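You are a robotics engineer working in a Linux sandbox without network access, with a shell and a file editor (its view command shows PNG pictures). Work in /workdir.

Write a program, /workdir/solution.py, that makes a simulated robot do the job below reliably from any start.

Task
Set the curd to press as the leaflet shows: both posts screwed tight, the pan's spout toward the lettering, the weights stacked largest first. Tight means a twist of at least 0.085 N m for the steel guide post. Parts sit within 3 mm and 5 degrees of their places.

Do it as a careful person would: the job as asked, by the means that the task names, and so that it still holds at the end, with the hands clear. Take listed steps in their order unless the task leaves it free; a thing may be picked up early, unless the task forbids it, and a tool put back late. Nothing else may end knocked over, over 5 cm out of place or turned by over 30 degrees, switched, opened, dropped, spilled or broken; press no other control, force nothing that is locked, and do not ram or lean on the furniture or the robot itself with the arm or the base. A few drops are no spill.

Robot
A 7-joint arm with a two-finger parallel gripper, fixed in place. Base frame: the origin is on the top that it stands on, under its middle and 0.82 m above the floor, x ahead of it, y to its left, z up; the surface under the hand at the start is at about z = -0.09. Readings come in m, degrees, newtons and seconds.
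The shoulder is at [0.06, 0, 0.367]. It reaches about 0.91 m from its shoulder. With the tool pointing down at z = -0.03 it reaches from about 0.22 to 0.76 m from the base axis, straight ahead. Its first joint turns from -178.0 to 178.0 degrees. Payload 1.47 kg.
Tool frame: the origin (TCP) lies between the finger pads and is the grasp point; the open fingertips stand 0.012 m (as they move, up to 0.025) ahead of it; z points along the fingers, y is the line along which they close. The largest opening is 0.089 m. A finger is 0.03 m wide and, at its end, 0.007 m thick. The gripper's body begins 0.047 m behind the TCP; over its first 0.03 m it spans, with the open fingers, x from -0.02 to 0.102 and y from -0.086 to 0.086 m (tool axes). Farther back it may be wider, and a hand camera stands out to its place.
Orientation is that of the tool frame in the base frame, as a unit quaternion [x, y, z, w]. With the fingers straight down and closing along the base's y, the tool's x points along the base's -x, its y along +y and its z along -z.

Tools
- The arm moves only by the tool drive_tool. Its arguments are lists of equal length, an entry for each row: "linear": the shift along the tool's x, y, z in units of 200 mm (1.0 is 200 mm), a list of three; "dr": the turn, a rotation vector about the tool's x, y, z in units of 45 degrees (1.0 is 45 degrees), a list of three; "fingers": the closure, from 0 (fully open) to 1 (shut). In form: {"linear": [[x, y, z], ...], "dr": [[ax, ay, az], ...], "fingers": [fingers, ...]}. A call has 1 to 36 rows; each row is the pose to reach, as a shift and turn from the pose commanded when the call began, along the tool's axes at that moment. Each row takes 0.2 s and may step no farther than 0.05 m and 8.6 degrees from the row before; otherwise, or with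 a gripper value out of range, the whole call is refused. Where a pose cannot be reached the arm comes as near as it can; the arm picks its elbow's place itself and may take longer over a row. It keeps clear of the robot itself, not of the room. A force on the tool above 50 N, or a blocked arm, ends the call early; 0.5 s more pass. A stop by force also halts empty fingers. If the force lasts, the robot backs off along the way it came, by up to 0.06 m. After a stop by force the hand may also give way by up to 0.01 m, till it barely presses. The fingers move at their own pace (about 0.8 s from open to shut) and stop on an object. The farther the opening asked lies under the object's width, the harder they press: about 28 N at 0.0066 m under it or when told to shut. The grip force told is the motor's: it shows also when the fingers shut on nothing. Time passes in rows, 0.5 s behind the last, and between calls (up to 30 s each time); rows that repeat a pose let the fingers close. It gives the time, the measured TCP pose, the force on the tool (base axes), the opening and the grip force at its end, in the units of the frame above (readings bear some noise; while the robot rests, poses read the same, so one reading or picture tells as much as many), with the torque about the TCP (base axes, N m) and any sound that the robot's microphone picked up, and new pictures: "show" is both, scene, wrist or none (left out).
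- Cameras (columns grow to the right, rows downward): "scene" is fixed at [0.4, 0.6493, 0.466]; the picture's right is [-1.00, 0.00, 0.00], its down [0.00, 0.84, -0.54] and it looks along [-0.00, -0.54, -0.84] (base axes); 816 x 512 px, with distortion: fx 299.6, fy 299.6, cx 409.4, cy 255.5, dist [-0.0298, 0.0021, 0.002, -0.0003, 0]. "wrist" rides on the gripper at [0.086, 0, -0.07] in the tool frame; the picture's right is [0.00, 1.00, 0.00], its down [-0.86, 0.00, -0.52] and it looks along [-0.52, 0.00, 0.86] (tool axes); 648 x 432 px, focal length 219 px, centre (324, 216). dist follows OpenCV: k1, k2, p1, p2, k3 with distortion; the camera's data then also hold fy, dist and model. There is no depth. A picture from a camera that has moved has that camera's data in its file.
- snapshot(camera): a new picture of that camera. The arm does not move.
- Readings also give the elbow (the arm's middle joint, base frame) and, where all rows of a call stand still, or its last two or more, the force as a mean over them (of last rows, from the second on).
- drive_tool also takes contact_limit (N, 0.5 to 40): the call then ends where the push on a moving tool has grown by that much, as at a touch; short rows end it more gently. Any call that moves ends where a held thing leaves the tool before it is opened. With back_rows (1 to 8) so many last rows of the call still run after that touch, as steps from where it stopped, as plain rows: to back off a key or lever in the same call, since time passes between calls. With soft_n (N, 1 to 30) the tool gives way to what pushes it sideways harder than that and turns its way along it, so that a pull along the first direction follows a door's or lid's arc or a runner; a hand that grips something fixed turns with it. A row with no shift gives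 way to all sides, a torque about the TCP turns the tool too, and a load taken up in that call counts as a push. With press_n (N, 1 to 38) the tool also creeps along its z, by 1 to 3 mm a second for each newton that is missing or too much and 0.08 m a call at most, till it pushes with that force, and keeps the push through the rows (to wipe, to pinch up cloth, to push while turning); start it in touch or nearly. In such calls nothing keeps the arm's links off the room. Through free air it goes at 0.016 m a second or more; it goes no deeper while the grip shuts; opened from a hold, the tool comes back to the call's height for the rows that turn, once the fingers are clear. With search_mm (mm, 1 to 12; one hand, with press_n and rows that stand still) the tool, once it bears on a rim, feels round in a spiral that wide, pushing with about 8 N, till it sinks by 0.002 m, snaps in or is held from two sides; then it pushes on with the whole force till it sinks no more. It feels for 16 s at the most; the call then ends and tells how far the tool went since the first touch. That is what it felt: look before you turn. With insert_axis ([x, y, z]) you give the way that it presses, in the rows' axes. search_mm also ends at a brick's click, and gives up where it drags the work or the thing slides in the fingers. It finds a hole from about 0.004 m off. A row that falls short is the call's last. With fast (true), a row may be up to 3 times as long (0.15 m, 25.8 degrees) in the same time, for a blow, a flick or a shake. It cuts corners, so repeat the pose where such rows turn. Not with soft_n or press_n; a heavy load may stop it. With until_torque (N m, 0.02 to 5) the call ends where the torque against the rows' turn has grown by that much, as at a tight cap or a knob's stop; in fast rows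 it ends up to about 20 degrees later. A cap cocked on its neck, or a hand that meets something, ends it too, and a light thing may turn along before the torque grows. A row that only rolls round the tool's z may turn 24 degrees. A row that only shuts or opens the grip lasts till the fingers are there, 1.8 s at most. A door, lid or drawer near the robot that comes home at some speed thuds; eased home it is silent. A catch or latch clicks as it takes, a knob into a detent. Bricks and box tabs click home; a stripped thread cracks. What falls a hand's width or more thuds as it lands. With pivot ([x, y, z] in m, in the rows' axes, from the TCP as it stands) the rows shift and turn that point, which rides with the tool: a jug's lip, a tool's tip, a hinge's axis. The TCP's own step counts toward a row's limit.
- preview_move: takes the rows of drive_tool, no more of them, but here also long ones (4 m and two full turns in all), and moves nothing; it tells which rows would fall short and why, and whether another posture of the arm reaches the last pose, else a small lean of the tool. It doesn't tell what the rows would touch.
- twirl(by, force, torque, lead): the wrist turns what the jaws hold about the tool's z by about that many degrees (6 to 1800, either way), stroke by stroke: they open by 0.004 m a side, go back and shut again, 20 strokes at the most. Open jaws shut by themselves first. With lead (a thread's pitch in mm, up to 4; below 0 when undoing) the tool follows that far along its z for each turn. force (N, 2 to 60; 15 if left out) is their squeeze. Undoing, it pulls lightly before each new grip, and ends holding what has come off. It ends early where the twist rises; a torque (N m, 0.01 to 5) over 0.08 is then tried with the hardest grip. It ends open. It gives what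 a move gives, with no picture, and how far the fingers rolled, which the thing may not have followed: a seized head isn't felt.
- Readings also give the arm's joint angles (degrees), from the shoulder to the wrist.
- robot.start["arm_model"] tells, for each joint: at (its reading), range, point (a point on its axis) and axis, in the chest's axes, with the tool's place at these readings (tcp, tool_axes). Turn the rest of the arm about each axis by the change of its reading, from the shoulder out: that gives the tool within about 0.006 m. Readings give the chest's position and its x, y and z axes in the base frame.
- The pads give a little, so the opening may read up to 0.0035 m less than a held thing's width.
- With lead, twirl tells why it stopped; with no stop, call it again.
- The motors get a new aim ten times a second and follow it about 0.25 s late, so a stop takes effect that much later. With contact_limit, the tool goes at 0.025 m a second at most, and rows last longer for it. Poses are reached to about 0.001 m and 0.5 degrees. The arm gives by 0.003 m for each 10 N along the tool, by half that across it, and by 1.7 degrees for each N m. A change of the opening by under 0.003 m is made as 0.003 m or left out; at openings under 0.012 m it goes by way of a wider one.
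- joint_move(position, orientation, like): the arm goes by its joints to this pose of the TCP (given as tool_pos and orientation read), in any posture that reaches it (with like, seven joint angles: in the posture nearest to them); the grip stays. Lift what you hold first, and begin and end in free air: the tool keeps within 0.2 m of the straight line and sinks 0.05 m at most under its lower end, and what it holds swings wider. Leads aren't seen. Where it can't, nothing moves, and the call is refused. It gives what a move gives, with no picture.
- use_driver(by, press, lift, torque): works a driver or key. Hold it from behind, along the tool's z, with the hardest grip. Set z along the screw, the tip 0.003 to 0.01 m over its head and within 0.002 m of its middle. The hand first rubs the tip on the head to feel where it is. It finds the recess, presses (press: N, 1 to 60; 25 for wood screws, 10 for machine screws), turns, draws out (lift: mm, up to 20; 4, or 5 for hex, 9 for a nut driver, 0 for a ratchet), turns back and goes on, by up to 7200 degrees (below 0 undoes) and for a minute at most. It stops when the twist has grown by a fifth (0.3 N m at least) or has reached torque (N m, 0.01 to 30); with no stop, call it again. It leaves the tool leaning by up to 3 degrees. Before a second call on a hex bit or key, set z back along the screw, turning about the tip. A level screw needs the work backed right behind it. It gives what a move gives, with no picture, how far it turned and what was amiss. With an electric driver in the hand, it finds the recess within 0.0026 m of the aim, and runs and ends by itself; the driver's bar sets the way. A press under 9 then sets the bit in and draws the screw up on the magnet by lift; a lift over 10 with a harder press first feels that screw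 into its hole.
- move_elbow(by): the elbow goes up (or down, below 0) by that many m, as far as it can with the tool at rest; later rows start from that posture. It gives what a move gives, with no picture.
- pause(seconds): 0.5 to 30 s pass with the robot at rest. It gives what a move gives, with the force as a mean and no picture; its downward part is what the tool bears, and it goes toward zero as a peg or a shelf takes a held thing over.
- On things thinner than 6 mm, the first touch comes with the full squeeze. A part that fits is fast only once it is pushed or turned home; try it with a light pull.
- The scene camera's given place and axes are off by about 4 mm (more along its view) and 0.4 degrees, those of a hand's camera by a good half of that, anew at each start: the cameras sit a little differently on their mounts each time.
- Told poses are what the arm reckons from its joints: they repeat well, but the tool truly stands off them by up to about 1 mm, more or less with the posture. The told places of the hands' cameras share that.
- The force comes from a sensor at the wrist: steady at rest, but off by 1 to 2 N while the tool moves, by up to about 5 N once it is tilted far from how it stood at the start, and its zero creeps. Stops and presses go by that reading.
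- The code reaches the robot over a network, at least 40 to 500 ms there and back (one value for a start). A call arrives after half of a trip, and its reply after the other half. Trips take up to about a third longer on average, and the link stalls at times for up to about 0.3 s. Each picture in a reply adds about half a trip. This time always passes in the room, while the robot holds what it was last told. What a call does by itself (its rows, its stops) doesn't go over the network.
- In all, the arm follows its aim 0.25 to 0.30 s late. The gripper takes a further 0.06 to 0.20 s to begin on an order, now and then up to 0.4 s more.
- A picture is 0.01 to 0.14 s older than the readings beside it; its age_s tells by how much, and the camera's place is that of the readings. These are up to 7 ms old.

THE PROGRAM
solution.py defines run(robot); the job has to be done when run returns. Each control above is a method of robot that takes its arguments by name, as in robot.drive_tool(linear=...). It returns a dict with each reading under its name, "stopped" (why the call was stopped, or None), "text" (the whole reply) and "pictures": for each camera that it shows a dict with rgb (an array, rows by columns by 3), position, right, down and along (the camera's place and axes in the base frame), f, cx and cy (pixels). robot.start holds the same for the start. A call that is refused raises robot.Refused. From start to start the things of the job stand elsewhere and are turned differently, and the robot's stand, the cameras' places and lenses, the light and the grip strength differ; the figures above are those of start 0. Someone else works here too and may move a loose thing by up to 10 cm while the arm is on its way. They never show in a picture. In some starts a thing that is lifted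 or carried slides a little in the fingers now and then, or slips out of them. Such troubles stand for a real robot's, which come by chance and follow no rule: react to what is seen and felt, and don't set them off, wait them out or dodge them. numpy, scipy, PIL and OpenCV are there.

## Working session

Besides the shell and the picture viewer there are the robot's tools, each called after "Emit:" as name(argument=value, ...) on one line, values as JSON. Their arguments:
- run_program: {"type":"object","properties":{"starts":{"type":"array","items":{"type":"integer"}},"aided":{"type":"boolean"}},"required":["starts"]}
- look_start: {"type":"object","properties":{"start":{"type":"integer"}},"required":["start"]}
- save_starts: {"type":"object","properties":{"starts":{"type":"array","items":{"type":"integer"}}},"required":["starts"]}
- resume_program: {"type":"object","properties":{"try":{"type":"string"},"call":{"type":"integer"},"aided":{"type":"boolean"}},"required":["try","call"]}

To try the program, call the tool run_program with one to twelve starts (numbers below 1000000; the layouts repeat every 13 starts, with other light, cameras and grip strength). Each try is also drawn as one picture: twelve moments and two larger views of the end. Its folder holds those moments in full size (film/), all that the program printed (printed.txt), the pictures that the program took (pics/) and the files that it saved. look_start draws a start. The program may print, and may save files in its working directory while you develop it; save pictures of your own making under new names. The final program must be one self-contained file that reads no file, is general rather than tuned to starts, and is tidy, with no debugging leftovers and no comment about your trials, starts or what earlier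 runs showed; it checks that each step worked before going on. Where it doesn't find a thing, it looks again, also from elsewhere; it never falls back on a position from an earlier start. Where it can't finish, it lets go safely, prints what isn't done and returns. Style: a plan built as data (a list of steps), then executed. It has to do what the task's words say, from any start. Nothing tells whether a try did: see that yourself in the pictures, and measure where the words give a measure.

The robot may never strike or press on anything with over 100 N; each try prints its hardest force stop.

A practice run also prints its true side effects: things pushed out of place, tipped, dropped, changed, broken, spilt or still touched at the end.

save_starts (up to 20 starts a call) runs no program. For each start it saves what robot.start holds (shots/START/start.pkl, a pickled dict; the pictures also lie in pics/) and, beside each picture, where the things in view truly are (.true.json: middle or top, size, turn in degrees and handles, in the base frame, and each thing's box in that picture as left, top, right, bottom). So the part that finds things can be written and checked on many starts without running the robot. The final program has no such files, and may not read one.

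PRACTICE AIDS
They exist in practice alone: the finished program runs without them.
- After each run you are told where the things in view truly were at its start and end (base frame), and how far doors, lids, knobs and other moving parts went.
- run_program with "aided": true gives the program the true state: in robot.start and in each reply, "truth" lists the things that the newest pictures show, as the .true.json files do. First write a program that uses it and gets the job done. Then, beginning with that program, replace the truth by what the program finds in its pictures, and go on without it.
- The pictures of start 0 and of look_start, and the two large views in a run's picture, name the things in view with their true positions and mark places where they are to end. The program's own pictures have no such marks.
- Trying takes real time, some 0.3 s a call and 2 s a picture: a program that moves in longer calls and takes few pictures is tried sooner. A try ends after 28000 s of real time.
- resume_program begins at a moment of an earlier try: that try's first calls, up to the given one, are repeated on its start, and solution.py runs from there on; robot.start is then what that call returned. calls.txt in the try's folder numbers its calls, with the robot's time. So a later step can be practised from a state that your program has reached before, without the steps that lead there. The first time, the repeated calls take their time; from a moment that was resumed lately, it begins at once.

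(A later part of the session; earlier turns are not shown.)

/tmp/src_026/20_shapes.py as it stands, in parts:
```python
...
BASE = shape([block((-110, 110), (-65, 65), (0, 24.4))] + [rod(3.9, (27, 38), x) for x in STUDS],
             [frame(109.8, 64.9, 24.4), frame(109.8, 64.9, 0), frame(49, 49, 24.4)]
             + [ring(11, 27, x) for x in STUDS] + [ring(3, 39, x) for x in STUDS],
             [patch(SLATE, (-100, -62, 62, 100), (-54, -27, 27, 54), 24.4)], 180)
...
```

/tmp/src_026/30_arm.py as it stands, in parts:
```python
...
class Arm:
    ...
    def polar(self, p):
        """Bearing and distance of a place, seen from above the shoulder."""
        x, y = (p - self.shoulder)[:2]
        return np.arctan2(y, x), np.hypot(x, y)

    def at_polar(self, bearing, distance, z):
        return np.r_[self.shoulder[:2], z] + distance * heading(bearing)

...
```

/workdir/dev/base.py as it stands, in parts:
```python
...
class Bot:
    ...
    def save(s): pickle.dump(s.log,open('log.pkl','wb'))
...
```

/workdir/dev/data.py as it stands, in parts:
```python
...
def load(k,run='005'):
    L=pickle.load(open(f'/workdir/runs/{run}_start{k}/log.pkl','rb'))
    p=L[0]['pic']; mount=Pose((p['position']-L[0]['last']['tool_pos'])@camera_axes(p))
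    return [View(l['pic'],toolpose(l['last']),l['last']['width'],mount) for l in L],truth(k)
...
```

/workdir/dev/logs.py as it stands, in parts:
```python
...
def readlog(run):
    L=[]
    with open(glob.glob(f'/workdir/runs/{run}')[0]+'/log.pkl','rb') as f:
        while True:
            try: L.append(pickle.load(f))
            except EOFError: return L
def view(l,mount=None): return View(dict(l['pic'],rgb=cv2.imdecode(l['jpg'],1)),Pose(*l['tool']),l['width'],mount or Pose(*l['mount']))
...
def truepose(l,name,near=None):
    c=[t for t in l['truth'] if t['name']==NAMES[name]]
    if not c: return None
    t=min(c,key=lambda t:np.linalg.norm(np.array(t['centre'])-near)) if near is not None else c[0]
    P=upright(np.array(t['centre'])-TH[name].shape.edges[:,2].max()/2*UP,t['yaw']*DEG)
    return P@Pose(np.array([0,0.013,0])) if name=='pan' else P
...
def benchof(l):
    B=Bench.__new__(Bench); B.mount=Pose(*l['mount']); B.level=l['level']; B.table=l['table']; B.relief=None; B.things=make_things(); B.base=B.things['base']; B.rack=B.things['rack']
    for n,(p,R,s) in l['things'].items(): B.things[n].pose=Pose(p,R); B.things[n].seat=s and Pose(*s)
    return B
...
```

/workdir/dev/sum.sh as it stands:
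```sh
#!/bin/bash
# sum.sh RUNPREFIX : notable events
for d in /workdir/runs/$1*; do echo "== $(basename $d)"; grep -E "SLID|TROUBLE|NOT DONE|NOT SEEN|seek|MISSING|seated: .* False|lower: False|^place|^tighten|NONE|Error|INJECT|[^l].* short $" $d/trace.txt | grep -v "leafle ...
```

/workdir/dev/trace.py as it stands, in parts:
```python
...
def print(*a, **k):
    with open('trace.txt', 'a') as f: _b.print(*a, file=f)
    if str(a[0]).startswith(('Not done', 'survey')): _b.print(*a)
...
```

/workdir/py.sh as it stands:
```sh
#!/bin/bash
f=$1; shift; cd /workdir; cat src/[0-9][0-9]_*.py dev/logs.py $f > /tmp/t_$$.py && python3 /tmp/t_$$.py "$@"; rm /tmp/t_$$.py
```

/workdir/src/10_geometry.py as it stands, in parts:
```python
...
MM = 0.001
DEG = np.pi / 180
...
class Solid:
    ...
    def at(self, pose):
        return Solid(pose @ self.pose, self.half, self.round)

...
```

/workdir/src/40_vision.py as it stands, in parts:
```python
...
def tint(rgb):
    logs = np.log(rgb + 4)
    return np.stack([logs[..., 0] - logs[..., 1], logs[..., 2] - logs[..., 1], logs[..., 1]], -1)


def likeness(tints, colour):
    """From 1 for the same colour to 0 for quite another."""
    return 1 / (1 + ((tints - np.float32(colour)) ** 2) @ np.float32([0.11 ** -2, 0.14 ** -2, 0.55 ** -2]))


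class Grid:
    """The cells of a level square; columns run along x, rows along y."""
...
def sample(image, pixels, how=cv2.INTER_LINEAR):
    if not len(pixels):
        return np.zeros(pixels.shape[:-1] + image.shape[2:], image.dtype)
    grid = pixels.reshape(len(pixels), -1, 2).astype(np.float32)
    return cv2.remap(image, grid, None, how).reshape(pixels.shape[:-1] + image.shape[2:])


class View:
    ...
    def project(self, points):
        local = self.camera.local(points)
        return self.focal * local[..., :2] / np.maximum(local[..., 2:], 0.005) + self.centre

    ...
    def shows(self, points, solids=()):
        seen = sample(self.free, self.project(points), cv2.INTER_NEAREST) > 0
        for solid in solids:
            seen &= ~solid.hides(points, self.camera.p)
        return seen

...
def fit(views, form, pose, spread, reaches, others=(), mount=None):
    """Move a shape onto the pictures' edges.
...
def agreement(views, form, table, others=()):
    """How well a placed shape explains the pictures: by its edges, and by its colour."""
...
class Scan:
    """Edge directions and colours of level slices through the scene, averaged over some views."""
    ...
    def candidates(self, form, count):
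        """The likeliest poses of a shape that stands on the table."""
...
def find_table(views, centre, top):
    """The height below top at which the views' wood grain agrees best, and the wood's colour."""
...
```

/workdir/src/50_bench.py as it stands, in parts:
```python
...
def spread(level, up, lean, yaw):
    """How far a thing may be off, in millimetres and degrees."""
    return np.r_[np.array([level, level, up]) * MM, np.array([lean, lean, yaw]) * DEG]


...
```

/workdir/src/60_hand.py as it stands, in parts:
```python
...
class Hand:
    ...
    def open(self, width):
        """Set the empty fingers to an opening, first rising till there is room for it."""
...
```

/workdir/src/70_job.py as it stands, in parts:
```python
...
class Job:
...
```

Emit:
run_program(starts=[156,157,158,160,161,162,163,165,166,167,168,169], aided=true)

```text
start 156: the program ran to its end; ended at 894 s after 380 calls; force stops 0; side effects: none; picture: runs/032_start156/film.png
truly, at the start (base frame, m): cheese press base middle [0.492, 0.345, -0.07], turned 141.0 degrees; blue whey pan middle [0.73, 0.282, -0.079], turned 132.0 degrees; wrapped curd middle [0.333, 0.538, -0.07], turned -81.0 degrees; perforated cheese hoop middle [0.701, 0.425, -0.055], turned 120.0 degrees; wooden follower middle [0.555, 0.5, -0.062], turned -96.0 degrees; pressing bar middle [0.625, 0.116, -0.04], turned 136.0 degrees; large iron weight middle [0.296, 0.433, -0.076], turned -76.0 degrees; medium iron weight middle [0.338, 0.683, -0.079], turned 136.0 degrees; small iron weight middle [0.707, 0.136, -0.079], turned -29.0 degrees; steel guide post middle [0.188, 0.462, -0.002], turned 119.0 degrees; steel guide post middle [0.159, 0.514, -0.002], turned 119.0 degrees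; leaflet middle [0.338, 0.162, 0.043], turned 133.0 degrees; curd stand middle [0.416, 0.536, -0.087], turned 135.0 degrees; drilled post rest middle [0.174, 0.488, -0.072], turned 119.0 degrees
truly, at the end (base frame, m): cheese press base middle [0.491, 0.344, -0.07], turned 141.0 degrees; blue whey pan middle [0.5, 0.354, -0.058], turned 141.0 degrees; perforated cheese hoop middle [0.491, 0.344, -0.03], turned 95.0 degrees; wooden follower middle [0.491, 0.344, 0.008], turned -135.0 degrees; pressing bar middle [0.491, 0.344, 0.086], turned 141.0 degrees; large iron weight middle [0.491, 0.344, 0.066], turned 156.0 degrees; medium iron weight middle [0.49, 0.344, 0.091], turned 97.0 degrees; small iron weight middle [0.491, 0.344, 0.114], turned -8.0 degrees; steel guide post middle [0.557, 0.29, 0.017], turned 67.0 degrees; steel guide post middle [0.425, 0.398, 0.017], turned 81.0 degrees; leaflet middle [0.338, 0.162, 0.043], turned 133.0 degrees; curd stand middle [0.416, 0.536, -0.087], turned 135.0 degrees

start 157: the program ran to its end; ended at 800 s after 322 calls; force stops 0; side effects: none; picture: runs/032_start157/film.png
truly, at the start (base frame, m): cheese press base middle [0.524, 0.174, -0.07], turned 136.0 degrees; blue whey pan middle [0.771, 0.25, -0.079], turned 148.0 degrees; wrapped curd middle [0.48, 0.483, -0.07], turned -45.0 degrees; perforated cheese hoop middle [0.701, 0.374, -0.055], turned 77.0 degrees; wooden follower middle [0.708, 0.098, -0.062], turned 8.0 degrees; pressing bar middle [0.721, -0.059, -0.04], turned 128.0 degrees; large iron weight middle [0.208, 0.256, -0.076], turned 16.0 degrees; medium iron weight middle [0.426, 0.567, -0.079], turned -163.0 degrees; small iron weight middle [0.631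, 0.27, -0.079], turned -115.0 degrees; steel guide post middle [0.341, 0.375, -0.002], turned 125.0 degrees; steel guide post middle [0.306, 0.424, -0.002], turned 125.0 degrees; leaflet middle [0.371, 0.031, 0.043], turned 137.0 degrees; sock middle [0.28, -0.324, 0.005], its own corners (two of the hem, then the upper outer ends) [[0.471, -0.298, 0.007], [0.275, -0.234, 0.002], [0.099, -0.407, 0.003], [0.161, -0.459, 0.003]], the middle of its top edge [0.327, -0.301, 0.002], 100% lying open
truly, at the end (base frame, m): cheese press base middle [0.524, 0.174, -0.07], turned 136.0 degrees; blue whey pan middle [0.533, 0.183, -0.058], turned 137.0 degrees; perforated cheese hoop middle [0.524, 0.174, -0.03], turned 34.0 degrees; wooden follower middle [0.524, 0.173, 0.008], turned -5.0 degrees; pressing bar middle [0.525, 0.174, 0.086], turned 136.0 degrees; large iron weight middle [0.525, 0.173, 0.066], turned -57.0 degrees; medium iron weight middle [0.525, 0.173, 0.091], turned -132.0 degrees; small iron weight middle [0.525, 0.173, 0.114], turned -129.0 degrees; steel guide post middle [0.586, 0.115, 0.017], turned 54.0 degrees; steel guide post middle [0.462, 0.232, 0.017], turned 102.0 degrees; leaflet middle [0.371, 0.031, 0.043], turned 137.0 degrees; curd stand middle [0.486, 0.395, -0.087], turned 135.0 degrees; drilled post rest middle [0.324, 0.399, -0.072], turned 125.0 degrees

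start 158: the program ran to its end; ended at 951 s after 377 calls; force stops 0; side effects: none; picture: runs/032_start158/film.png
truly, at the start (base frame, m): cheese press base middle [0.524, 0.24, -0.07], turned 142.0 degrees; blue whey pan middle [0.753, 0.35, -0.079], turned -136.0 degrees; wrapped curd middle [0.487, 0.45, -0.066], turned 50.0 degrees; perforated cheese hoop middle [0.585, 0.383, -0.055], turned 129.0 degrees; wooden follower middle [0.681, 0.139, -0.062], turned 17.0 degrees; pressing bar middle [0.601, -0.052, -0.04], turned 46.0 degrees; large iron weight middle [0.36, 0.338, -0.076], turned -69.0 degrees; medium iron weight middle [0.298, 0.476, -0.079], turned 7.0 degrees; small iron weight middle [0.743, 0.025, -0.079], turned -3.0 degrees; steel guide post middle [0.23, 0.313, -0.002], turned 147.0 degrees; steel guide post middle [0.179, 0.346, -0.002], turned 147.0 degrees; leaflet middle [0.342, 0.06, 0.043], turned 135.0 degrees; sock middle [0.245, -0.288, 0.005], its own corners (two of the hem, then the upper outer ends) [[0.436, -0.262, 0.007], [0.239, -0.198, 0.002], [0.063, -0.372, 0.003], [0.125, -0.424, 0.003]], the middle of its top edge [0.291, -0.265, 0.002], 100% lying open; leaflet middle [0.707, -0.354, 0.043], turned 135.0 degrees; folded blue t-shirt middle [0.497, -0.488, 0.03], turned 46.0 degrees; folded red t-shirt middle [0.496, -0.48, 0.01], turned 44.0 degrees
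truly, at the end (base frame, m): cheese press base middle [0.524, 0.239, -0.07], turned 142.0 degrees; blue whey pan middle [0.532, 0.249, -0.058], turned 142.0 degrees; perforated cheese hoop middle [0.523, 0.239, -0.03], turned 34.0 degrees; wooden follower middle [0.524, 0.239, 0.008], turned 9.0 degrees; pressing bar middle [0.524, 0.239, 0.086], turned 142.0 degrees; large iron weight middle [0.524, 0.239, 0.066], turned -62.0 degrees; medium iron weight middle [0.523, 0.239, 0.091], turned -46.0 degrees; small iron weight middle [0.524, 0.239, 0.114], turned 18.0 degrees; steel guide post middle [0.591, 0.187, 0.017], turned 51.0 degrees; steel guide post middle [0.457, 0.292, 0.017], turned 115.0 degrees; leaflet middle [0.342, 0.06, 0.043], turned 135.0 degrees; curd stand middle [0.431, 0.448, -0.087], turned 103.0 degrees; drilled post rest middle [0.204, 0.329, -0.072], turned 147.0 degrees

start 160: the program ran to its end; ended at 729 s after 316 calls; force stops 0; side effects: none; picture: runs/032_start160/film.png
truly, at the start (base frame, m): cheese press base middle [0.479, 0.267, -0.07], turned 135.0 degrees; blue whey pan middle [0.664, 0.193, -0.079], turned 131.0 degrees; wrapped curd middle [0.541, 0.44, -0.07], turned 23.0 degrees; perforated cheese hoop middle [0.646, 0.38, -0.055], turned 118.0 degrees; wooden follower middle [0.733, 0.323, -0.062], turned -80.0 degrees; pressing bar middle [0.638, 0.052, -0.04], turned -47.0 degrees; large iron weight middle [0.493, 0.566, -0.076], turned 18.0 degrees; medium iron weight middle [0.322, 0.375, -0.079], turned -53.0 degrees; small iron weight middle [0.76, 0.092, -0.079], turned 39.0 degrees; steel guide post middle [0.255, 0.426, -0.002], turned 158.0 degrees; steel guide post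 middle [0.2, 0.449, -0.002], turned 158.0 degrees; leaflet middle [0.398, 0.051, 0.043], turned 127.0 degrees
truly, at the end (base frame, m): cheese press base middle [0.479, 0.267, -0.07], turned 134.0 degrees; blue whey pan middle [0.489, 0.276, -0.058], turned 134.0 degrees; perforated cheese hoop middle [0.479, 0.267, -0.03], turned 73.0 degrees; wooden follower middle [0.479, 0.267, 0.008], turned -126.0 degrees; pressing bar middle [0.48, 0.267, 0.086], turned -45.0 degrees; large iron weight middle [0.479, 0.267, 0.066], turned -27.0 degrees; medium iron weight middle [0.479, 0.267, 0.091], turned -143.0 degrees; small iron weight middle [0.479, 0.267, 0.114], turned 69.0 degrees; steel guide post middle [0.539, 0.206, 0.017], turned 70.0 degrees; steel guide post middle [0.42, 0.328, 0.017], turned 133.0 degrees; leaflet middle [0.398, 0.051, 0.043], turned 127.0 degrees; curd stand middle [0.416, 0.465, -0.087], turned 135.0 degrees; drilled post rest middle [0.227, 0.438, -0.072], turned 158.0 degrees

start 161: the program ran to its end; ended at 765 s after 337 calls; force stops 0; side effects: none; picture: runs/032_start161/film.png
truly, at the start (base frame, m): cheese press base middle [0.465, 0.242, -0.07], turned 131.0 degrees; blue whey pan middle [0.789, 0.222, -0.079], turned 36.0 degrees; wrapped curd middle [0.413, 0.597, -0.07], turned -99.0 degrees; perforated cheese hoop middle [0.603, 0.385, -0.055], turned 122.0 degrees; wooden follower middle [0.533, 0.443, -0.062], turned -153.0 degrees; pressing bar middle [0.623, 0.063, -0.04], turned 133.0 degrees; large iron weight middle [0.329, 0.411, -0.076], turned 21.0 degrees; medium iron weight middle [0.234, 0.467, -0.079], turned 119.0 degrees; small iron weight middle [0.624, 0.164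, -0.079], turned 131.0 degrees; steel guide post middle [0.161, 0.357, -0.002], turned 107.0 degrees; steel guide post middle [0.144, 0.414, -0.002], turned 107.0 degrees; drilled post rest middle [0.153, 0.385, -0.072], turned 107.0 degrees; leaflet middle [0.351, 0.09, 0.043], turned 135.0 degrees; curd stand middle [0.416, 0.465, -0.087], turned 135.0 degrees
truly, at the end (base frame, m): cheese press base middle [0.465, 0.242, -0.07], turned 131.0 degrees; blue whey pan middle [0.475, 0.251, -0.058], turned 131.0 degrees; perforated cheese hoop middle [0.465, 0.242, -0.03], turned 73.0 degrees; wooden follower middle [0.465, 0.242, 0.008], turned 158.0 degrees; pressing bar middle [0.465, 0.242, 0.086], turned 131.0 degrees; large iron weight middle [0.465, 0.242, 0.066], turned -28.0 degrees; medium iron weight middle [0.465, 0.243, 0.091], turned 85.0 degrees; small iron weight middle [0.464, 0.242, 0.114], turned -158.0 degrees; steel guide post middle [0.52, 0.177, 0.017], turned 61.0 degrees; steel guide post middle [0.409, 0.306, 0.017], turned 78.0 degrees; leaflet middle [0.351, 0.09, 0.043], turned 135.0 degrees; curd stand middle [0.416, 0.465, -0.087], turned 135.0 degrees

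start 162: the program ran to its end; ended at 732 s after 307 calls; force stops 0; side effects: none; picture: runs/032_start162/film.png
truly, at the start (base frame, m): cheese press base middle [0.499, -0.022, 0.02], turned 136.0 degrees; blue whey pan middle [0.337, -0.196, 0.011], turned 55.0 degrees; wrapped curd middle [0.599, -0.375, 0.02], turned 96.0 degrees; perforated cheese hoop middle [0.225, -0.024, 0.035], turned 145.0 degrees; wooden follower middle [0.435, -0.35, 0.028], turned -77.0 degrees; pressing bar middle [0.301, 0.173, 0.05], turned -50.0 degrees; large iron weight middle [0.64, -0.13, 0.014], turned -54.0 degrees; medium iron weight middle [0.379, -0.072, 0.011], turned 34.0 degrees; small iron weight middle [0.242, 0.1, 0.011], turned -91.0 degrees; steel guide post middle [0.754, -0.149, 0.088], turned -77.0 degrees; steel guide post middle [0.768, -0.208, 0.088], turned -77.0 degrees; curd stand middle [0.504, -0.253, 0.003], turned -45.0 degrees
truly, at the end (base frame, m): cheese press base middle [0.499, -0.022, 0.02], turned 136.0 degrees; blue whey pan middle [0.508, -0.013, 0.032], turned 136.0 degrees; perforated cheese hoop middle [0.498, -0.022, 0.06], turned 161.0 degrees; wooden follower middle [0.499, -0.021, 0.098], turned -31.0 degrees; pressing bar middle [0.499, -0.022, 0.176], turned -44.0 degrees; large iron weight middle [0.499, -0.022, 0.156], turned -23.0 degrees; medium iron weight middle [0.498, -0.022, 0.181], turned 155.0 degrees; small iron weight middle [0.498, -0.022, 0.204], turned -119.0 degrees; steel guide post middle [0.437, 0.037, 0.107], turned -57.0 degrees; steel guide post middle [0.56, -0.081, 0.107], turned -57.0 degrees; leaflet middle [0.621, 0.128, 0.133], turned -45.0 degrees; curd stand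 middle [0.504, -0.253, 0.003], turned -45.0 degrees; drilled post rest middle [0.761, -0.179, 0.018], turned -76.0 degrees

start 163: the program ran to its end; ended at 853 s after 341 calls; force stops 0; side effects: none; picture: runs/032_start163/film.png
truly, at the start (base frame, m): cheese press base middle [0.468, 0.303, -0.07], turned 134.0 degrees; blue whey pan middle [0.674, 0.199, -0.079], turned -51.0 degrees; wrapped curd middle [0.412, 0.574, -0.064], turned 163.0 degrees; perforated cheese hoop middle [0.725, 0.366, -0.055], turned -155.0 degrees; wooden follower middle [0.555, 0.543, -0.062], turned -122.0 degrees; pressing bar middle [0.763, 0.132, -0.04], turned -125.0 degrees; large iron weight middle [0.152, 0.461, -0.076], turned -1.0 degrees; medium iron weight middle [0.226, 0.603, -0.079], turned -50.0 degrees; small iron weight middle [0.632, 0.315, -0.079], turned -7.0 degrees; steel guide post middle [0.295, 0.46, -0.002], turned 137.0 degrees; steel guide post middle [0.251, 0.501, -0.002], turned 137.0 degrees; drilled post rest middle [0.273, 0.481, -0.072], turned 137.0 degrees; leaflet middle [0.326, 0.182, 0.043], turned 134.0 degrees; curd stand middle [0.452, 0.587, -0.087], turned 129.0 degrees
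truly, at the end (base frame, m): cheese press base middle [0.468, 0.303, -0.07], turned 134.0 degrees; blue whey pan middle [0.477, 0.312, -0.058], turned 134.0 degrees; perforated cheese hoop middle [0.468, 0.303, -0.03], turned 174.0 degrees; wooden follower middle [0.469, 0.303, 0.008], turned 169.0 degrees; pressing bar middle [0.468, 0.303, 0.086], turned -46.0 degrees; large iron weight middle [0.468, 0.303, 0.066], turned -62.0 degrees; medium iron weight middle [0.468, 0.303, 0.091], turned -141.0 degrees; small iron weight middle [0.468, 0.302, 0.114], turned -7.0 degrees; steel guide post middle [0.527, 0.242, 0.017], turned 66.0 degrees; steel guide post middle [0.409, 0.365, 0.017], turned 123.0 degrees; leaflet middle [0.326, 0.182, 0.043], turned 134.0 degrees; drilled post rest middle [0.273, 0.481, -0.072], turned 137.0 degrees; curd stand middle [0.452, 0.587, -0.087], turned 129.0 degrees

start 165: the program ran to its end; ended at 725 s after 320 calls; force stops 0; side effects: none; picture: runs/032_start165/film.png
truly, at the start (base frame, m): cheese press base middle [0.487, 0.322, -0.07], turned 148.0 degrees; blue whey pan middle [0.658, 0.208, -0.079], turned 142.0 degrees; wrapped curd middle [0.445, 0.605, -0.07], turned -7.0 degrees; perforated cheese hoop middle [0.656, 0.378, -0.055], turned 149.0 degrees; wooden follower middle [0.604, 0.459, -0.062], turned -122.0 degrees; pressing bar middle [0.631, 0.065, -0.04], turned 135.0 degrees; large iron weight middle [0.318, 0.407, -0.076], turned 128.0 degrees; medium iron weight middle [0.129, 0.419, -0.079], turned 125.0 degrees; small iron weight middle [0.72, 0.129, -0.079], turned 140.0 degrees; steel guide post middle [0.281, 0.542, -0.002], turned 136.0 degrees; steel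 guide post middle [0.238, 0.584, -0.002], turned 136.0 degrees; leaflet middle [0.299, 0.21, 0.043], turned 135.0 degrees; curd stand middle [0.38, 0.501, -0.087], turned 135.0 degrees; drilled post rest middle [0.26, 0.563, -0.072], turned 136.0 degrees
truly, at the end (base frame, m): cheese press base middle [0.487, 0.322, -0.07], turned 148.0 degrees; blue whey pan middle [0.494, 0.332, -0.058], turned 148.0 degrees; perforated cheese hoop middle [0.487, 0.322, -0.03], turned 118.0 degrees; wooden follower middle [0.487, 0.323, 0.008], turned -168.0 degrees; pressing bar middle [0.487, 0.322, 0.086], turned 148.0 degrees; large iron weight middle [0.487, 0.321, 0.066], turned 141.0 degrees; medium iron weight middle [0.487, 0.321, 0.091], turned 33.0 degrees; small iron weight middle [0.487, 0.322, 0.114], turned 168.0 degrees; steel guide post middle [0.559, 0.277, 0.017], turned 63.0 degrees; steel guide post middle [0.415, 0.366, 0.017], turned 105.0 degrees; leaflet middle [0.299, 0.21, 0.043], turned 135.0 degrees; curd stand middle [0.38, 0.501, -0.087], turned 135.0 degrees; drilled post rest middle [0.26, 0.562, -0.072], turned 136.0 degrees

start 166: the program ran to its end; ended at 740 s after 315 calls; force stops 0; side effects: none; picture: runs/032_start166/film.png
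truly, at the start (base frame, m): cheese press base middle [0.516, 0.288, -0.07], turned 134.0 degrees; blue whey pan middle [0.713, 0.185, -0.079], turned 106.0 degrees; wrapped curd middle [0.267, 0.562, -0.07], turned 39.0 degrees; perforated cheese hoop middle [0.671, 0.447, -0.055], turned -159.0 degrees; wooden follower middle [0.351, 0.373, -0.062], turned -118.0 degrees; pressing bar middle [0.643, 0.034, -0.04], turned 141.0 degrees; large iron weight middle [0.565, 0.494, -0.076], turned 46.0 degrees; medium iron weight middle [0.462, 0.605, -0.079], turned 117.0 degrees; small iron weight middle [0.746, 0.031, -0.079], turned -43.0 degrees; steel guide post middle [0.205, 0.4, -0.002], turned 166.0 degrees; steel guide post middle [0.147, 0.414, -0.002], turned 166.0 degrees; leaflet middle [0.298, 0.112, 0.043], turned 134.0 degrees
truly, at the end (base frame, m): cheese press base middle [0.516, 0.288, -0.07], turned 134.0 degrees; blue whey pan middle [0.525, 0.296, -0.058], turned 134.0 degrees; perforated cheese hoop middle [0.516, 0.288, -0.03], turned 170.0 degrees; wooden follower middle [0.515, 0.288, 0.008], turned -164.0 degrees; pressing bar middle [0.515, 0.288, 0.086], turned 135.0 degrees; large iron weight middle [0.515, 0.288, 0.066], turned 16.0 degrees; medium iron weight middle [0.516, 0.289, 0.091], turned 96.0 degrees; small iron weight middle [0.515, 0.288, 0.114], turned 1.0 degrees; steel guide post middle [0.575, 0.227, 0.017], turned -176.0 degrees; steel guide post middle [0.456, 0.348, 0.017], turned 143.0 degrees; leaflet middle [0.298, 0.112, 0.043], turned 134.0 degrees; curd stand middle [0.416, 0.465, -0.087], turned 135.0 degrees

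start 167: the program ran to its end; ended at 812 s after 340 calls; force stops 0; side effects: none; picture: runs/032_start167/film.png
truly, at the start (base frame, m): cheese press base middle [0.459, 0.246, -0.07], turned 157.0 degrees; blue whey pan middle [0.764, 0.33, -0.079], turned -141.0 degrees; wrapped curd middle [0.202, 0.476, -0.07], turned -136.0 degrees; perforated cheese hoop middle [0.61, 0.509, -0.055], turned -85.0 degrees; wooden follower middle [0.554, 0.431, -0.062], turned 64.0 degrees; pressing bar middle [0.641, 0.02, -0.04], turned 141.0 degrees; large iron weight middle [0.281, 0.33, -0.076], turned -130.0 degrees; medium iron weight middle [0.462, 0.581, -0.079], turned -37.0 degrees; small iron weight middle [0.768, 0.06, -0.079], turned -37.0 degrees; steel guide post middle [0.327, 0.523, -0.002], turned 165.0 degrees; steel guide post middle [0.269, 0.539, -0.002], turned 165.0 degrees; leaflet middle [0.295, 0.097, 0.043], turned 137.0 degrees
truly, at the end (base frame, m): cheese press base middle [0.459, 0.246, -0.07], turned 157.0 degrees; blue whey pan middle [0.464, 0.258, -0.058], turned 157.0 degrees; perforated cheese hoop middle [0.459, 0.246, -0.03], turned -109.0 degrees; wooden follower middle [0.459, 0.245, 0.008], turned 41.0 degrees; pressing bar middle [0.459, 0.246, 0.086], turned 157.0 degrees; large iron weight middle [0.46, 0.246, 0.066], turned -108.0 degrees; medium iron weight middle [0.459, 0.246, 0.091], turned -75.0 degrees; small iron weight middle [0.459, 0.246, 0.114], turned -1.0 degrees; steel guide post middle [0.537, 0.213, 0.017], turned 172.0 degrees; steel guide post middle [0.381, 0.28, 0.017], turned 146.0 degrees; leaflet middle [0.295, 0.097, 0.043], turned 137.0 degrees; curd stand middle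 [0.416, 0.465, -0.087], turned 135.0 degrees; drilled post rest middle [0.298, 0.531, -0.072], turned 165.0 degrees

start 168: the program ran to its end; ended at 919 s after 333 calls; force stops 0; side effects: none; picture: runs/032_start168/film.png
truly, at the start (base frame, m): cheese press base middle [0.476, -0.026, 0.02], turned 145.0 degrees; blue whey pan middle [0.211, 0.028, 0.011], turned 144.0 degrees; wrapped curd middle [0.389, -0.343, 0.026], turned -173.0 degrees; perforated cheese hoop middle [0.238, -0.208, 0.035], turned -169.0 degrees; wooden follower middle [0.43, -0.17, 0.028], turned -71.0 degrees; pressing bar middle [0.345, 0.207, 0.05], turned -121.0 degrees; large iron weight middle [0.506, -0.402, 0.014], turned 36.0 degrees; medium iron weight middle [0.575, -0.166, 0.011], turned -118.0 degrees; small iron weight middle [0.262, 0.285, 0.011], turned 8.0 degrees; steel guide post middle [0.677, -0.205, 0.088], turned -27.0 degrees; steel guide post middle [0.731, -0.233, 0.088], turned -27.0 degrees; curd stand middle [0.413, -0.309, 0.003], turned -56.0 degrees; drilled post rest middle [0.704, -0.219, 0.018], turned -27.0 degrees
truly, at the end (base frame, m): cheese press base middle [0.476, -0.026, 0.02], turned 145.0 degrees; blue whey pan middle [0.484, -0.016, 0.032], turned 145.0 degrees; perforated cheese hoop middle [0.476, -0.026, 0.06], turned -130.0 degrees; wooden follower middle [0.477, -0.026, 0.098], turned -34.0 degrees; pressing bar middle [0.477, -0.026, 0.176], turned -35.0 degrees; large iron weight middle [0.476, -0.026, 0.156], turned 31.0 degrees; medium iron weight middle [0.476, -0.026, 0.181], turned -89.0 degrees; small iron weight middle [0.476, -0.026, 0.204], turned 3.0 degrees; steel guide post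 middle [0.407, 0.023, 0.107], turned 0.0 degrees; steel guide post middle [0.545, -0.075, 0.107], turned -10.0 degrees; leaflet middle [0.641, 0.102, 0.133], turned -45.0 degrees; drilled post rest middle [0.704, -0.219, 0.018], turned -27.0 degrees; curd stand middle [0.413, -0.309, 0.003], turned -56.0 degrees

start 169: the program ran to its end; ended at 31 s after 17 calls; force stops 0; side effects: none; picture: runs/032_start169/film.png
truly, at the start (base frame, m): cheese press base middle [0.492, 0.345, -0.07], turned 141.0 degrees; blue whey pan middle [0.73, 0.282, -0.079], turned 132.0 degrees; wrapped curd middle [0.333, 0.538, -0.07], turned -81.0 degrees; perforated cheese hoop middle [0.701, 0.425, -0.055], turned 120.0 degrees; wooden follower middle [0.555, 0.5, -0.062], turned -96.0 degrees; pressing bar middle [0.625, 0.116, -0.04], turned 136.0 degrees; large iron weight middle [0.296, 0.433, -0.076], turned -76.0 degrees; medium iron weight middle [0.338, 0.683, -0.079], turned 136.0 degrees; small iron weight middle [0.707, 0.136, -0.079], turned -29.0 degrees; steel guide post middle [0.188, 0.462, -0.002], turned 119.0 degrees; steel guide post middle [0.159, 0.514, -0.002], turned 119.0 degrees; leaflet middle [0.338, 0.162, 0.043], turned 133.0 degrees; curd stand middle [0.416, 0.536, -0.087], turned 135.0 degrees; drilled post rest middle [0.174, 0.488, -0.072], turned 119.0 degrees
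truly, at the end (base frame, m): cheese press base middle [0.492, 0.345, -0.07], turned 141.0 degrees; blue whey pan middle [0.73, 0.282, -0.079], turned 132.0 degrees; wrapped curd middle [0.333, 0.538, -0.07], turned -81.0 degrees; perforated cheese hoop middle [0.701, 0.425, -0.055], turned 120.0 degrees; wooden follower middle [0.555, 0.5, -0.062], turned -96.0 degrees; pressing bar middle [0.625, 0.116, -0.04], turned 136.0 degrees; large iron weight middle [0.296, 0.433, -0.076], turned -76.0 degrees; medium iron weight middle [0.338, 0.683, -0.079], turned 136.0 degrees; small iron weight middle [0.707, 0.136, -0.079], turned -29.0 degrees; steel guide post middle [0.188, 0.462, -0.002], turned 119.0 degrees; steel guide post middle [0.159, 0.514, -0.002], turned 119.0 degrees; folded blue t-shirt middle [0.461, -0.382, 0.03], turned 46.0 degrees; folded red t-shirt middle [0.461, -0.374, 0.01], turned 44.0 degrees
survey: the base was not found
Not done: place first post, tighten first post, place second post, tighten second post, place pan, place curd, place hoop, place follower, place bar, place large weight, place medium weight, place small weight
```

```bash
cd /workdir && cat runs/032_start169/trace.txt | grep -v keys | cut -c1-200; dev/sum.sh 032 150 8
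```

```text
      2.0 drive survey/find_base p [420.7 294.9 338.2] miss [-0.3 -0.3  0.6] F [0.3, 0.0, 0.0] w 88.7 g 0.1   
      5.5 joint find_base/views_from p [446.4 316.8 338.2] miss [-0.6  0.4  0. ] F [0.0, -0.2, -0.1] w 88.7 g 0.2   
   view 0
      7.7 joint find_base/views_from p [544.2 125.4 338.2] miss [-0.3  2.2  0. ] F [0.1, -0.3, 0.0] w 88.7 g 0.0   
   view 1
     10.4 joint find_base/views_from p [278.5 450.  338. ] miss [ 1.6 -0.3 -0.2] F [0.0, 0.2, -0.2] w 88.7 g 0.0   
   view 2
     12.9 joint find_base/views_from p [ 23.5 497.6 338. ] miss [ 0.9 -0.8 -0.2] F [0.2, 0.2, -0.2] w 88.7 g 0.1   
   view 3
  route: NONE margin 0.008 [0.0s]
     16.0 drive find_base/views_from p [ 23.5 497.7 363.1] miss [0.  0.1 0.1] F [0.2, 0.2, -0.2] w 88.7 g 0.1   
     18.7 joint find_base/views_from p [446.  316.5 363.2] miss [-0.9  0.7  0.3] F [0.0, 0.1, -0.1] w 88.7 g 0.0   
     21.3 joint find_base/views_from p [ 541.8 -134.7  363.2] miss [0.5 0.9 0.2] F [-0.1, -0.4, -0.1] w 88.7 g 0.0   
     23.6 drive find_base/views_from p [ 541.3 -135.5  338.4] miss [-0.   0.1  0.2] F [-0.2, -0.3, 0.0] w 88.7 g 0.1   
   view 4
     25.9 joint find_base/views_from p [ 410.2 -357.3  338.2] miss [1.1 0.8 0. ] F [-0.1, -0.4, -0.2] w 88.7 g 0.1   
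   view 5
survey: the base was not found
     31.2 drive let_go/back_off p [ 409.3 -358.2  387.5] miss [ 0.2 -0.1 -0.7] F [0.0, -0.4, -0.1] w 88.7 g 0.2   
Not done: place first post, tighten first post, place second post, tighten second post, place pan, place curd, place hoop, place follower, place bar, place large weight, place medium weight, place sma
== 032_start156
 TROUBLE in drive_tool insert/carry: it slipped out of the fingers
place large weight: it slipped out of the fingers
 attempt: place large weight try 1 NOT DONE t=658
 seek: large weight 4 views 0.68 at [304.5 418.1 -61.2] leeway 0 err [-0.2 0.8 -0.2] lean 90.0/90
 TROUBLE in joint_move put_down/carry: joint_move was refused: it found no way there; nothing moved
 attempt: place large weight try 2 NOT DONE t=738
== 032_start157
== 032_start158
 attempt: place pan try 1 NOT DONE t=430
place pan: the fingers did not get round it
 attempt: place pan try 2 NOT DONE t=450
place pan: a move ended early
 attempt: place pan try 3 NOT DONE t=488
place pan: a move ended early
 attempt: place pan try 4 NOT DONE t=495
 attempt: place pan try 5 NOT DONE t=522
== 032_start160
== 032_start161
 attempt: place pan try 1 NOT DONE t=391
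== 032_start162
== 032_start163
 TROUBLE in drive_tool insert/carry: it slipped out of the fingers
place small weight: it slipped out of the fingers
 attempt: place small weight try 1 NOT DONE t=787
 seek: small weight 4 views 0.73 at [645.9 319.8 -88.9] leeway 0 err [-0.1 -0.2 1.1] lean 0.0/0
== 032_start165
== 032_start166
 in_fingers: first post 0.76 hold [ 3.6 0.6 145.3] [-2.4 -0.2] err [3.1 0.2 0.2] lean 2.2/0 SLID
 search: curd MISSING
 search: follower MISSING
== 032_start167
 attempt: place pan try 1 NOT DONE t=412
== 032_start168
 in_fingers: pan 0.86 hold [-5.6 46. 47.5] [40.9 0.2] err [-0. -0.9 -0.7] lean 17.7/18 yaw 0.5 SLID
 attempt: place pan try 1 NOT DONE t=463
== 032_start169
 route: NONE margin 0.008
```

View /workdir/runs/032_start169/film.png

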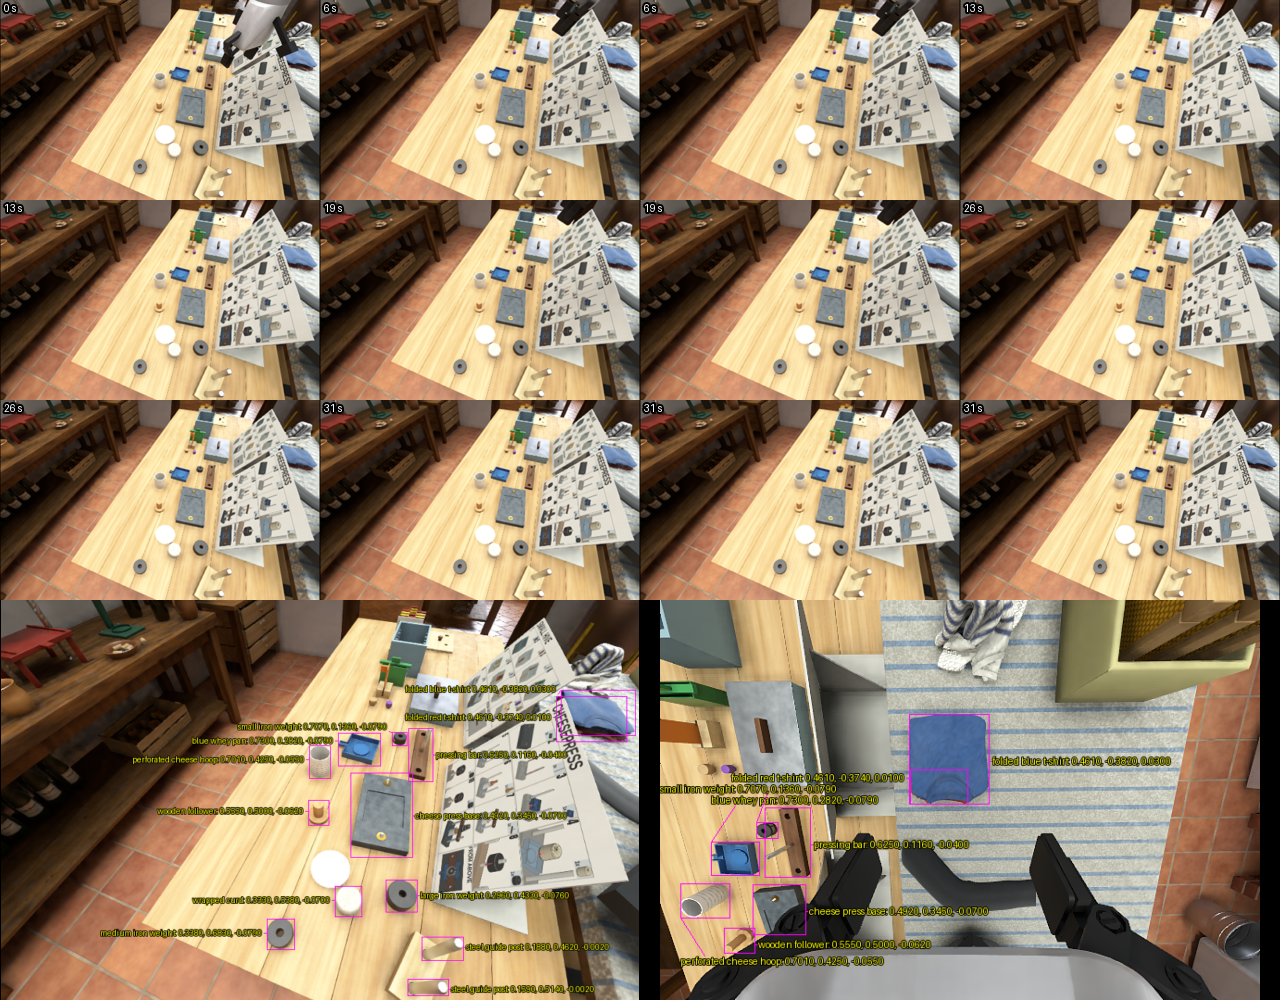

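```bash
cd /workdir && cat > /tmp/a169.py <<'E'
L=readlog('032_start169'); V=[view(l) for l in L]; B=benchof(L[0]); J=Job(_Robot)
z=L[0]['tool'][0][2]; bearing=J.arm.polar(L[0]['tool'][0])[0]; centre=J.arm.at_polar(bearing,0.4,z)
for n in (3,4,6):
    views=V[:n]; level,B.table=find_table(views,centre,z-0.25); print(n,level,B.table)
    scan = Scan(views, Grid(centre, 0.7, 4 * MM), level, B.table)
    for p in scan.candidates(BASE,4):
        f=fit(views, BASE, p, spread(10, 10, 0.1, 5), (6, 4, 3, 2, 2)); print('  ',p.p,f.p,f.yaw/DEG,agreement(views,BASE.at(f),B.table))
P=truepose(L[0],'base'); print(P.p)
for v in V[:3]:
    f=BASE.at(P); seen=v.shows(f.spots[:,:3],f.solids); print(np.median(tint(sample(v.image,v.project(f.spots[seen,:3]))),axis=0)-B.table, np.median(sample(v.image,v.project(f.spots[seen,:3])),axis=0))
from PIL import Image
Image.fromarray(np.vstack([np.hstack([v.image for v in V[:2]]),np.hstack([v.image for v in V[2:4]])]).astype(np.uint8)).save('/tmp/a.png')
E
./py.sh /tmp/a169.py
```

```text
3 -0.29379999999999995 [ 0.17 -0.19  4.93]
   [ 0.27  0.22 -0.29] [ 0.27  0.22 -0.29] 136.86851875455767 (np.float64(0.1956849604962668), np.float64(0.23405367318464784))
   [ 0.3   0.19 -0.29] [ 0.3   0.19 -0.3 ] 137.02852570776741 (np.float64(0.1620742296638921), np.float64(0.23839910297977682))
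   [ 0.4   0.08 -0.29] [ 0.4   0.08 -0.29] 133.1851912086571 (np.float64(0.15463338221443407), np.float64(0.2251224786770053))
   [ 0.24  0.12 -0.29] [ 0.24  0.12 -0.29] 132.41990653971902 (np.float64(0.16109203287017804), np.float64(0.2302557941602201))
4 -0.28679999999999994 [ 0.17 -0.19  4.92]
   [ 0.37  0.12 -0.29] [ 0.37  0.12 -0.29] 140.86796528314795 (np.float64(0.13640842025181565), np.float64(0.23920032009482384))
   [ 0.33  0.16 -0.29] [ 0.33  0.16 -0.29] 136.77009443169462 (np.float64(0.13184224357944338), np.float64(0.22890153552516032))
   [ 0.4   0.08 -0.29] [ 0.4   0.08 -0.29] 133.05018500209644 (np.float64(0.12771408853960797), np.float64(0.22999617358048757))
   [ 0.28  0.1  -0.29] [ 0.28  0.1  -0.29] 132.85762859481483 (np.float64(0.08505236311123546), np.float64(0.23639800766157726))
6 -0.28679999999999994 [ 0.17 -0.19  4.91]
   [ 0.35  0.17 -0.29] [ 0.35  0.16 -0.29] 133.66872465982553 (np.float64(0.15612577541261236), np.float64(0.22990579287643018))
   [ 0.33  0.16 -0.29] [ 0.33  0.16 -0.29] 136.81707324471233 (np.float64(0.10251333738386359), np.float64(0.22085496647791428))
   [ 0.67 -0.26 -0.29] [ 0.67 -0.26 -0.29] 136.88720004743678 (np.float64(0.15548003539709104), np.float64(0.20326084420084953))
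   [ 0.36  0.14 -0.29] [ 0.36  0.14 -0.29] 136.45415540067674 (np.float64(0.13099915095751322), np.float64(0.2213768120855093))
[ 0.49  0.34 -0.09]
[-0.43  0.32  0.09] [111.32 144.84 163.84]
[-0.44  0.32 -0.09] [ 91.29 120.9  138.79]
[-0.43  0.32  0.1 ] [111.32 146.04 165.52]
```

View /tmp/a.png

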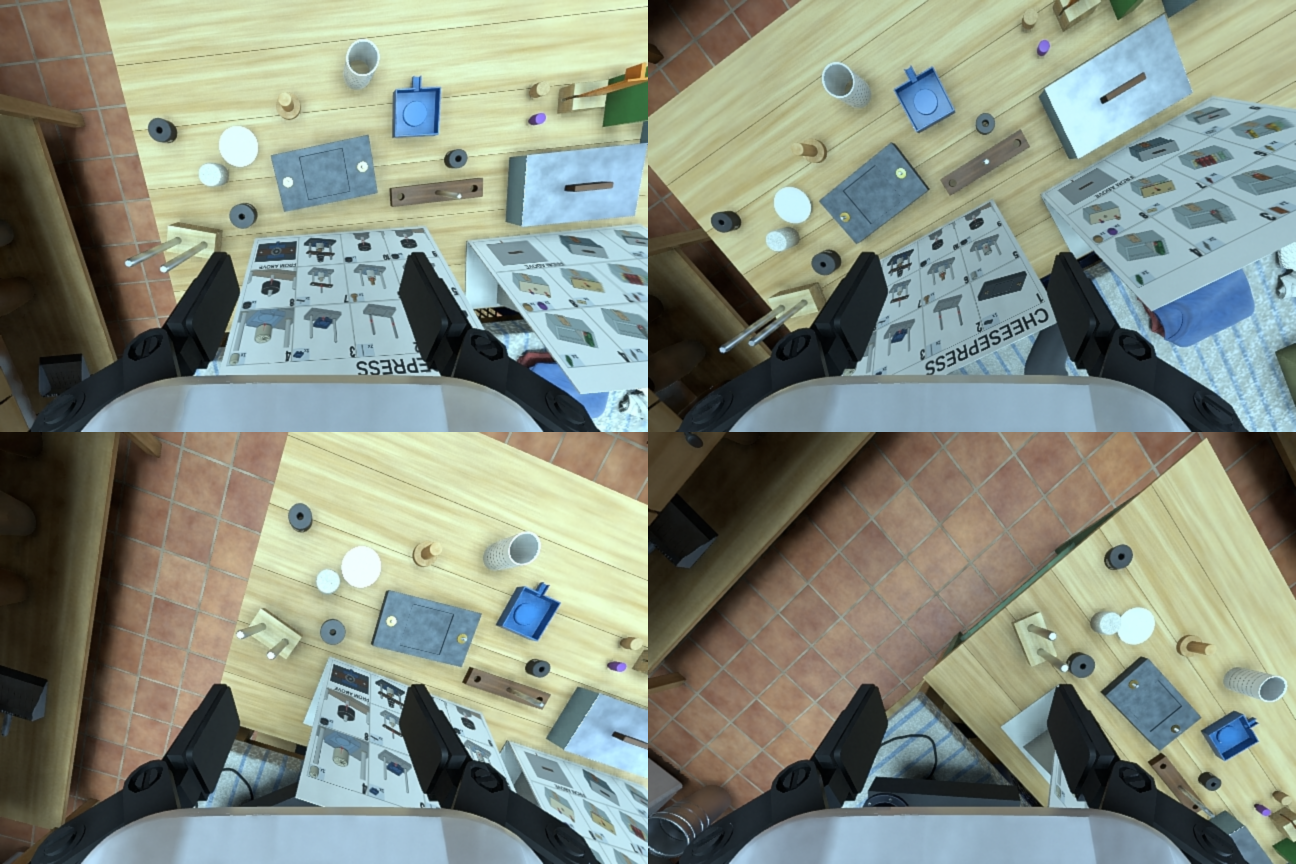

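```bash
cd /workdir && ls shots | wc -l; ls shots | sort -n | tr '\n' ' '; cat > /tmp/cast.py <<'E'
import os
rows={}
for d in sorted(glob.glob('/workdir/runs/*/log.pkl')):
    n=int(d.split('start')[1].split('/')[0])
    if n in rows: continue
    with open(d,'rb') as f:
        try: Ls=[pickle.load(f) for _ in range(4)]
        except Exception: continue
    if 'find_base' not in Ls[0]['where']: continue
    v=view(Ls[0]); h=np.median(tint(v.image[395:425,260:390]).reshape(-1,3),axis=0)
    t=Ls[3]['table']
    if t is None: continue
    rows[n]=(t,h)
A=np.array([np.r_[t,h,t-h] for t,h in rows.values()]); print(len(A)); print('mean',A.mean(0)); print('std',A.std(0)); print('min',A.min(0)); print('max',A.max(0))
for n,(t,h) in rows.items():
    if likeness(t,(0.165,-0.33,5.2))<0.5 or n==169: print(n,t,h,t-h,likeness(t,(0.165,-0.33,5.2)))
E
./py.sh /tmp/cast.py
```

```text
67
0 1 2 3 4 5 6 7 8 9 10 11 12 13 14 15 16 17 18 19 20 21 22 23 24 25 54 58 59 60 61 62 63 64 65 66 67 68 69 70 71 72 73 74 75 76 77 78 80 83 84 90 91 93 96 97 103 104 106 109 110 116 117 119 122 123 129 102
mean [ 0.16 -0.34  5.23  0.01 -0.03  5.19  0.15 -0.32  0.04]
std [0.03 0.04 0.1  0.04 0.05 0.24 0.03 0.03 0.24]
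min [ 0.09 -0.47  4.93 -0.17 -0.16  3.37 -0.03 -0.36 -0.26]
max [ 0.27 -0.19  5.41  0.19  0.1   5.55  0.34 -0.13  1.96]
50 [ 0.16 -0.47  5.34] [ 0.02 -0.16  5.27] [ 0.14 -0.31  0.06] 0.48022705
109 [ 0.27 -0.37  5.09] [ 0.12 -0.1   4.93] [ 0.15 -0.28  0.16] 0.49675816
169 [ 0.17 -0.19  4.93] [-0.17  0.1   5.19] [ 0.34 -0.29 -0.26] 0.45872787
```

Emit:
save_starts(starts=[900,901,902,903,904,905,906,907,908,909,910,911,912,913,914,915,916,917,918,919])

```text
shots/900: start.pkl, pics/000_scene.true.json, pics/000_wrist.true.json
shots/901: start.pkl, pics/000_scene.true.json, pics/000_wrist.true.json
shots/902: start.pkl, pics/000_scene.true.json, pics/000_wrist.true.json
shots/903: start.pkl, pics/000_scene.true.json, pics/000_wrist.true.json
shots/904: start.pkl, pics/000_scene.true.json, pics/000_wrist.true.json
shots/905: start.pkl, pics/000_scene.true.json, pics/000_wrist.true.json
shots/906: start.pkl, pics/000_scene.true.json, pics/000_wrist.true.json
shots/907: start.pkl, pics/000_scene.true.json, pics/000_wrist.true.json
shots/908: start.pkl, pics/000_scene.true.json, pics/000_wrist.true.json
shots/909: start.pkl, pics/000_scene.true.json, pics/000_wrist.true.json
shots/910: start.pkl, pics/000_scene.true.json, pics/000_wrist.true.json
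shots/911: start.pkl, pics/000_scene.true.json, pics/000_wrist.true.json
shots/912: start.pkl, pics/000_scene.true.json, pics/000_wrist.true.json
shots/913: start.pkl, pics/000_scene.true.json, pics/000_wrist.true.json
shots/914: start.pkl, pics/000_scene.true.json, pics/000_wrist.true.json
shots/915: start.pkl, pics/000_scene.true.json, pics/000_wrist.true.json
shots/916: start.pkl, pics/000_scene.true.json, pics/000_wrist.true.json
shots/917: start.pkl, pics/000_scene.true.json, pics/000_wrist.true.json
shots/918: start.pkl, pics/000_scene.true.json, pics/000_wrist.true.json
shots/919: start.pkl, pics/000_scene.true.json, pics/000_wrist.true.json
```

```bash
cd /workdir && cat > /tmp/cast2.py <<'E'
import os
from PIL import Image
rows={};ims=[]
for d in sorted(glob.glob('/workdir/shots/*/start.pkl')):
    n=int(d.split('/')[-2]); s=pickle.load(open(d,'rb')); p=s['pictures']['wrist']; im=p['rgb'].astype(np.float32)
    h=np.median(tint(im[-25:-5,260:390]).reshape(-1,3),axis=0); rows[n]=(h,p['f'],p['rgb'])
A=np.array([h for h,_,_ in rows.values()]); print(A.mean(0),A.std(0),A.min(0),A.max(0)); print(min(f for _,f,_ in rows.values()),max(f for _,f,_ in rows.values()))
z=np.abs((A-np.median(A,0))/(0.035,0.04,0.15)).max(1); idx=np.argsort(-z)[:6]; K=list(rows)
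for i in idx: print(K[i],A[i],rows[K[i]][1])
ims=[cv2.resize(rows[K[i]][2],(432,288)) for i in idx]
Image.fromarray(np.vstack([np.hstack(ims[:3]),np.hstack(ims[3:])])).save('/tmp/a.png')
seen=set()
for d in sorted(glob.glob('/workdir/runs/*/log.pkl')):
    n=int(d.split('start')[1].split('/')[0])
    if n in seen: continue
    with open(d,'rb') as f:
        try: Ls=[pickle.load(f) for _ in range(4)]
        except Exception: continue
    if 'find_base' not in Ls[0]['where'] or Ls[3]['table'] is None: continue
    seen.add(n); v=view(Ls[0]); h=np.median(tint(v.image[395:425,260:390]).reshape(-1,3),axis=0); t=Ls[3]['table']
    if np.abs((t-h-(0.15,-0.32,0.02))/(0.05,0.05,0.4)).max()>1: print(d,t,h,t-h,v.focal)
E
./py.sh /tmp/cast2.py
```

```text
[ 0.04 -0.05  4.98] [0.05 0.05 0.15] [-0.09 -0.22  4.48] [0.2  0.08 5.4 ]
219.4 219.4
116 [ 0.2  -0.12  5.  ] 219.4
910 [ 0.17 -0.22  4.84] 219.4
3 [-0.09  0.08  4.72] 219.4
129 [ 0.03 -0.07  4.48] 219.4
91 [ 0.15 -0.09  4.88] 219.4
72 [-0.02 -0.01  5.4 ] 219.4
/workdir/runs/012_start14/log.pkl [ 0.12 -0.32  5.2 ] [-0.01 -0.06  4.99] [ 0.13 -0.26  0.21] 219.4
/workdir/runs/012_start19/log.pkl [ 0.13 -0.27  5.27] [ 0.02 -0.01  5.03] [ 0.1  -0.25  0.24] 219.4
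/workdir/runs/012_start25/log.pkl [ 0.13 -0.31  5.23] [ 0.07 -0.1   4.72] [ 0.07 -0.22  0.52] 219.4
/workdir/runs/014_start31/log.pkl [ 0.2  -0.4   5.29] [ 0.08 -0.14  5.06] [ 0.12 -0.26  0.23] 219.4
/workdir/runs/018_start57/log.pkl [ 0.15 -0.28  5.33] [ 0.19 -0.15  3.37] [-0.03 -0.13  1.96] 219.4
/workdir/runs/023_start54/log.pkl [ 0.15 -0.34  5.29] [ 0.03 -0.08  4.83] [ 0.12 -0.26  0.46] 219.4
/workdir/runs/023_start97/log.pkl [ 0.17 -0.35  5.15] [ 0.05 -0.09  5.07] [ 0.12 -0.26  0.08] 219.4
/workdir/runs/027_start138/log.pkl [ 0.16 -0.34  5.32] [ 0.03 -0.07  4.71] [ 0.13 -0.27  0.61] 219.4
/workdir/runs/032_start169/log.pkl [ 0.17 -0.19  4.93] [-0.17  0.1   5.19] [ 0.34 -0.29 -0.26] 219.4
```

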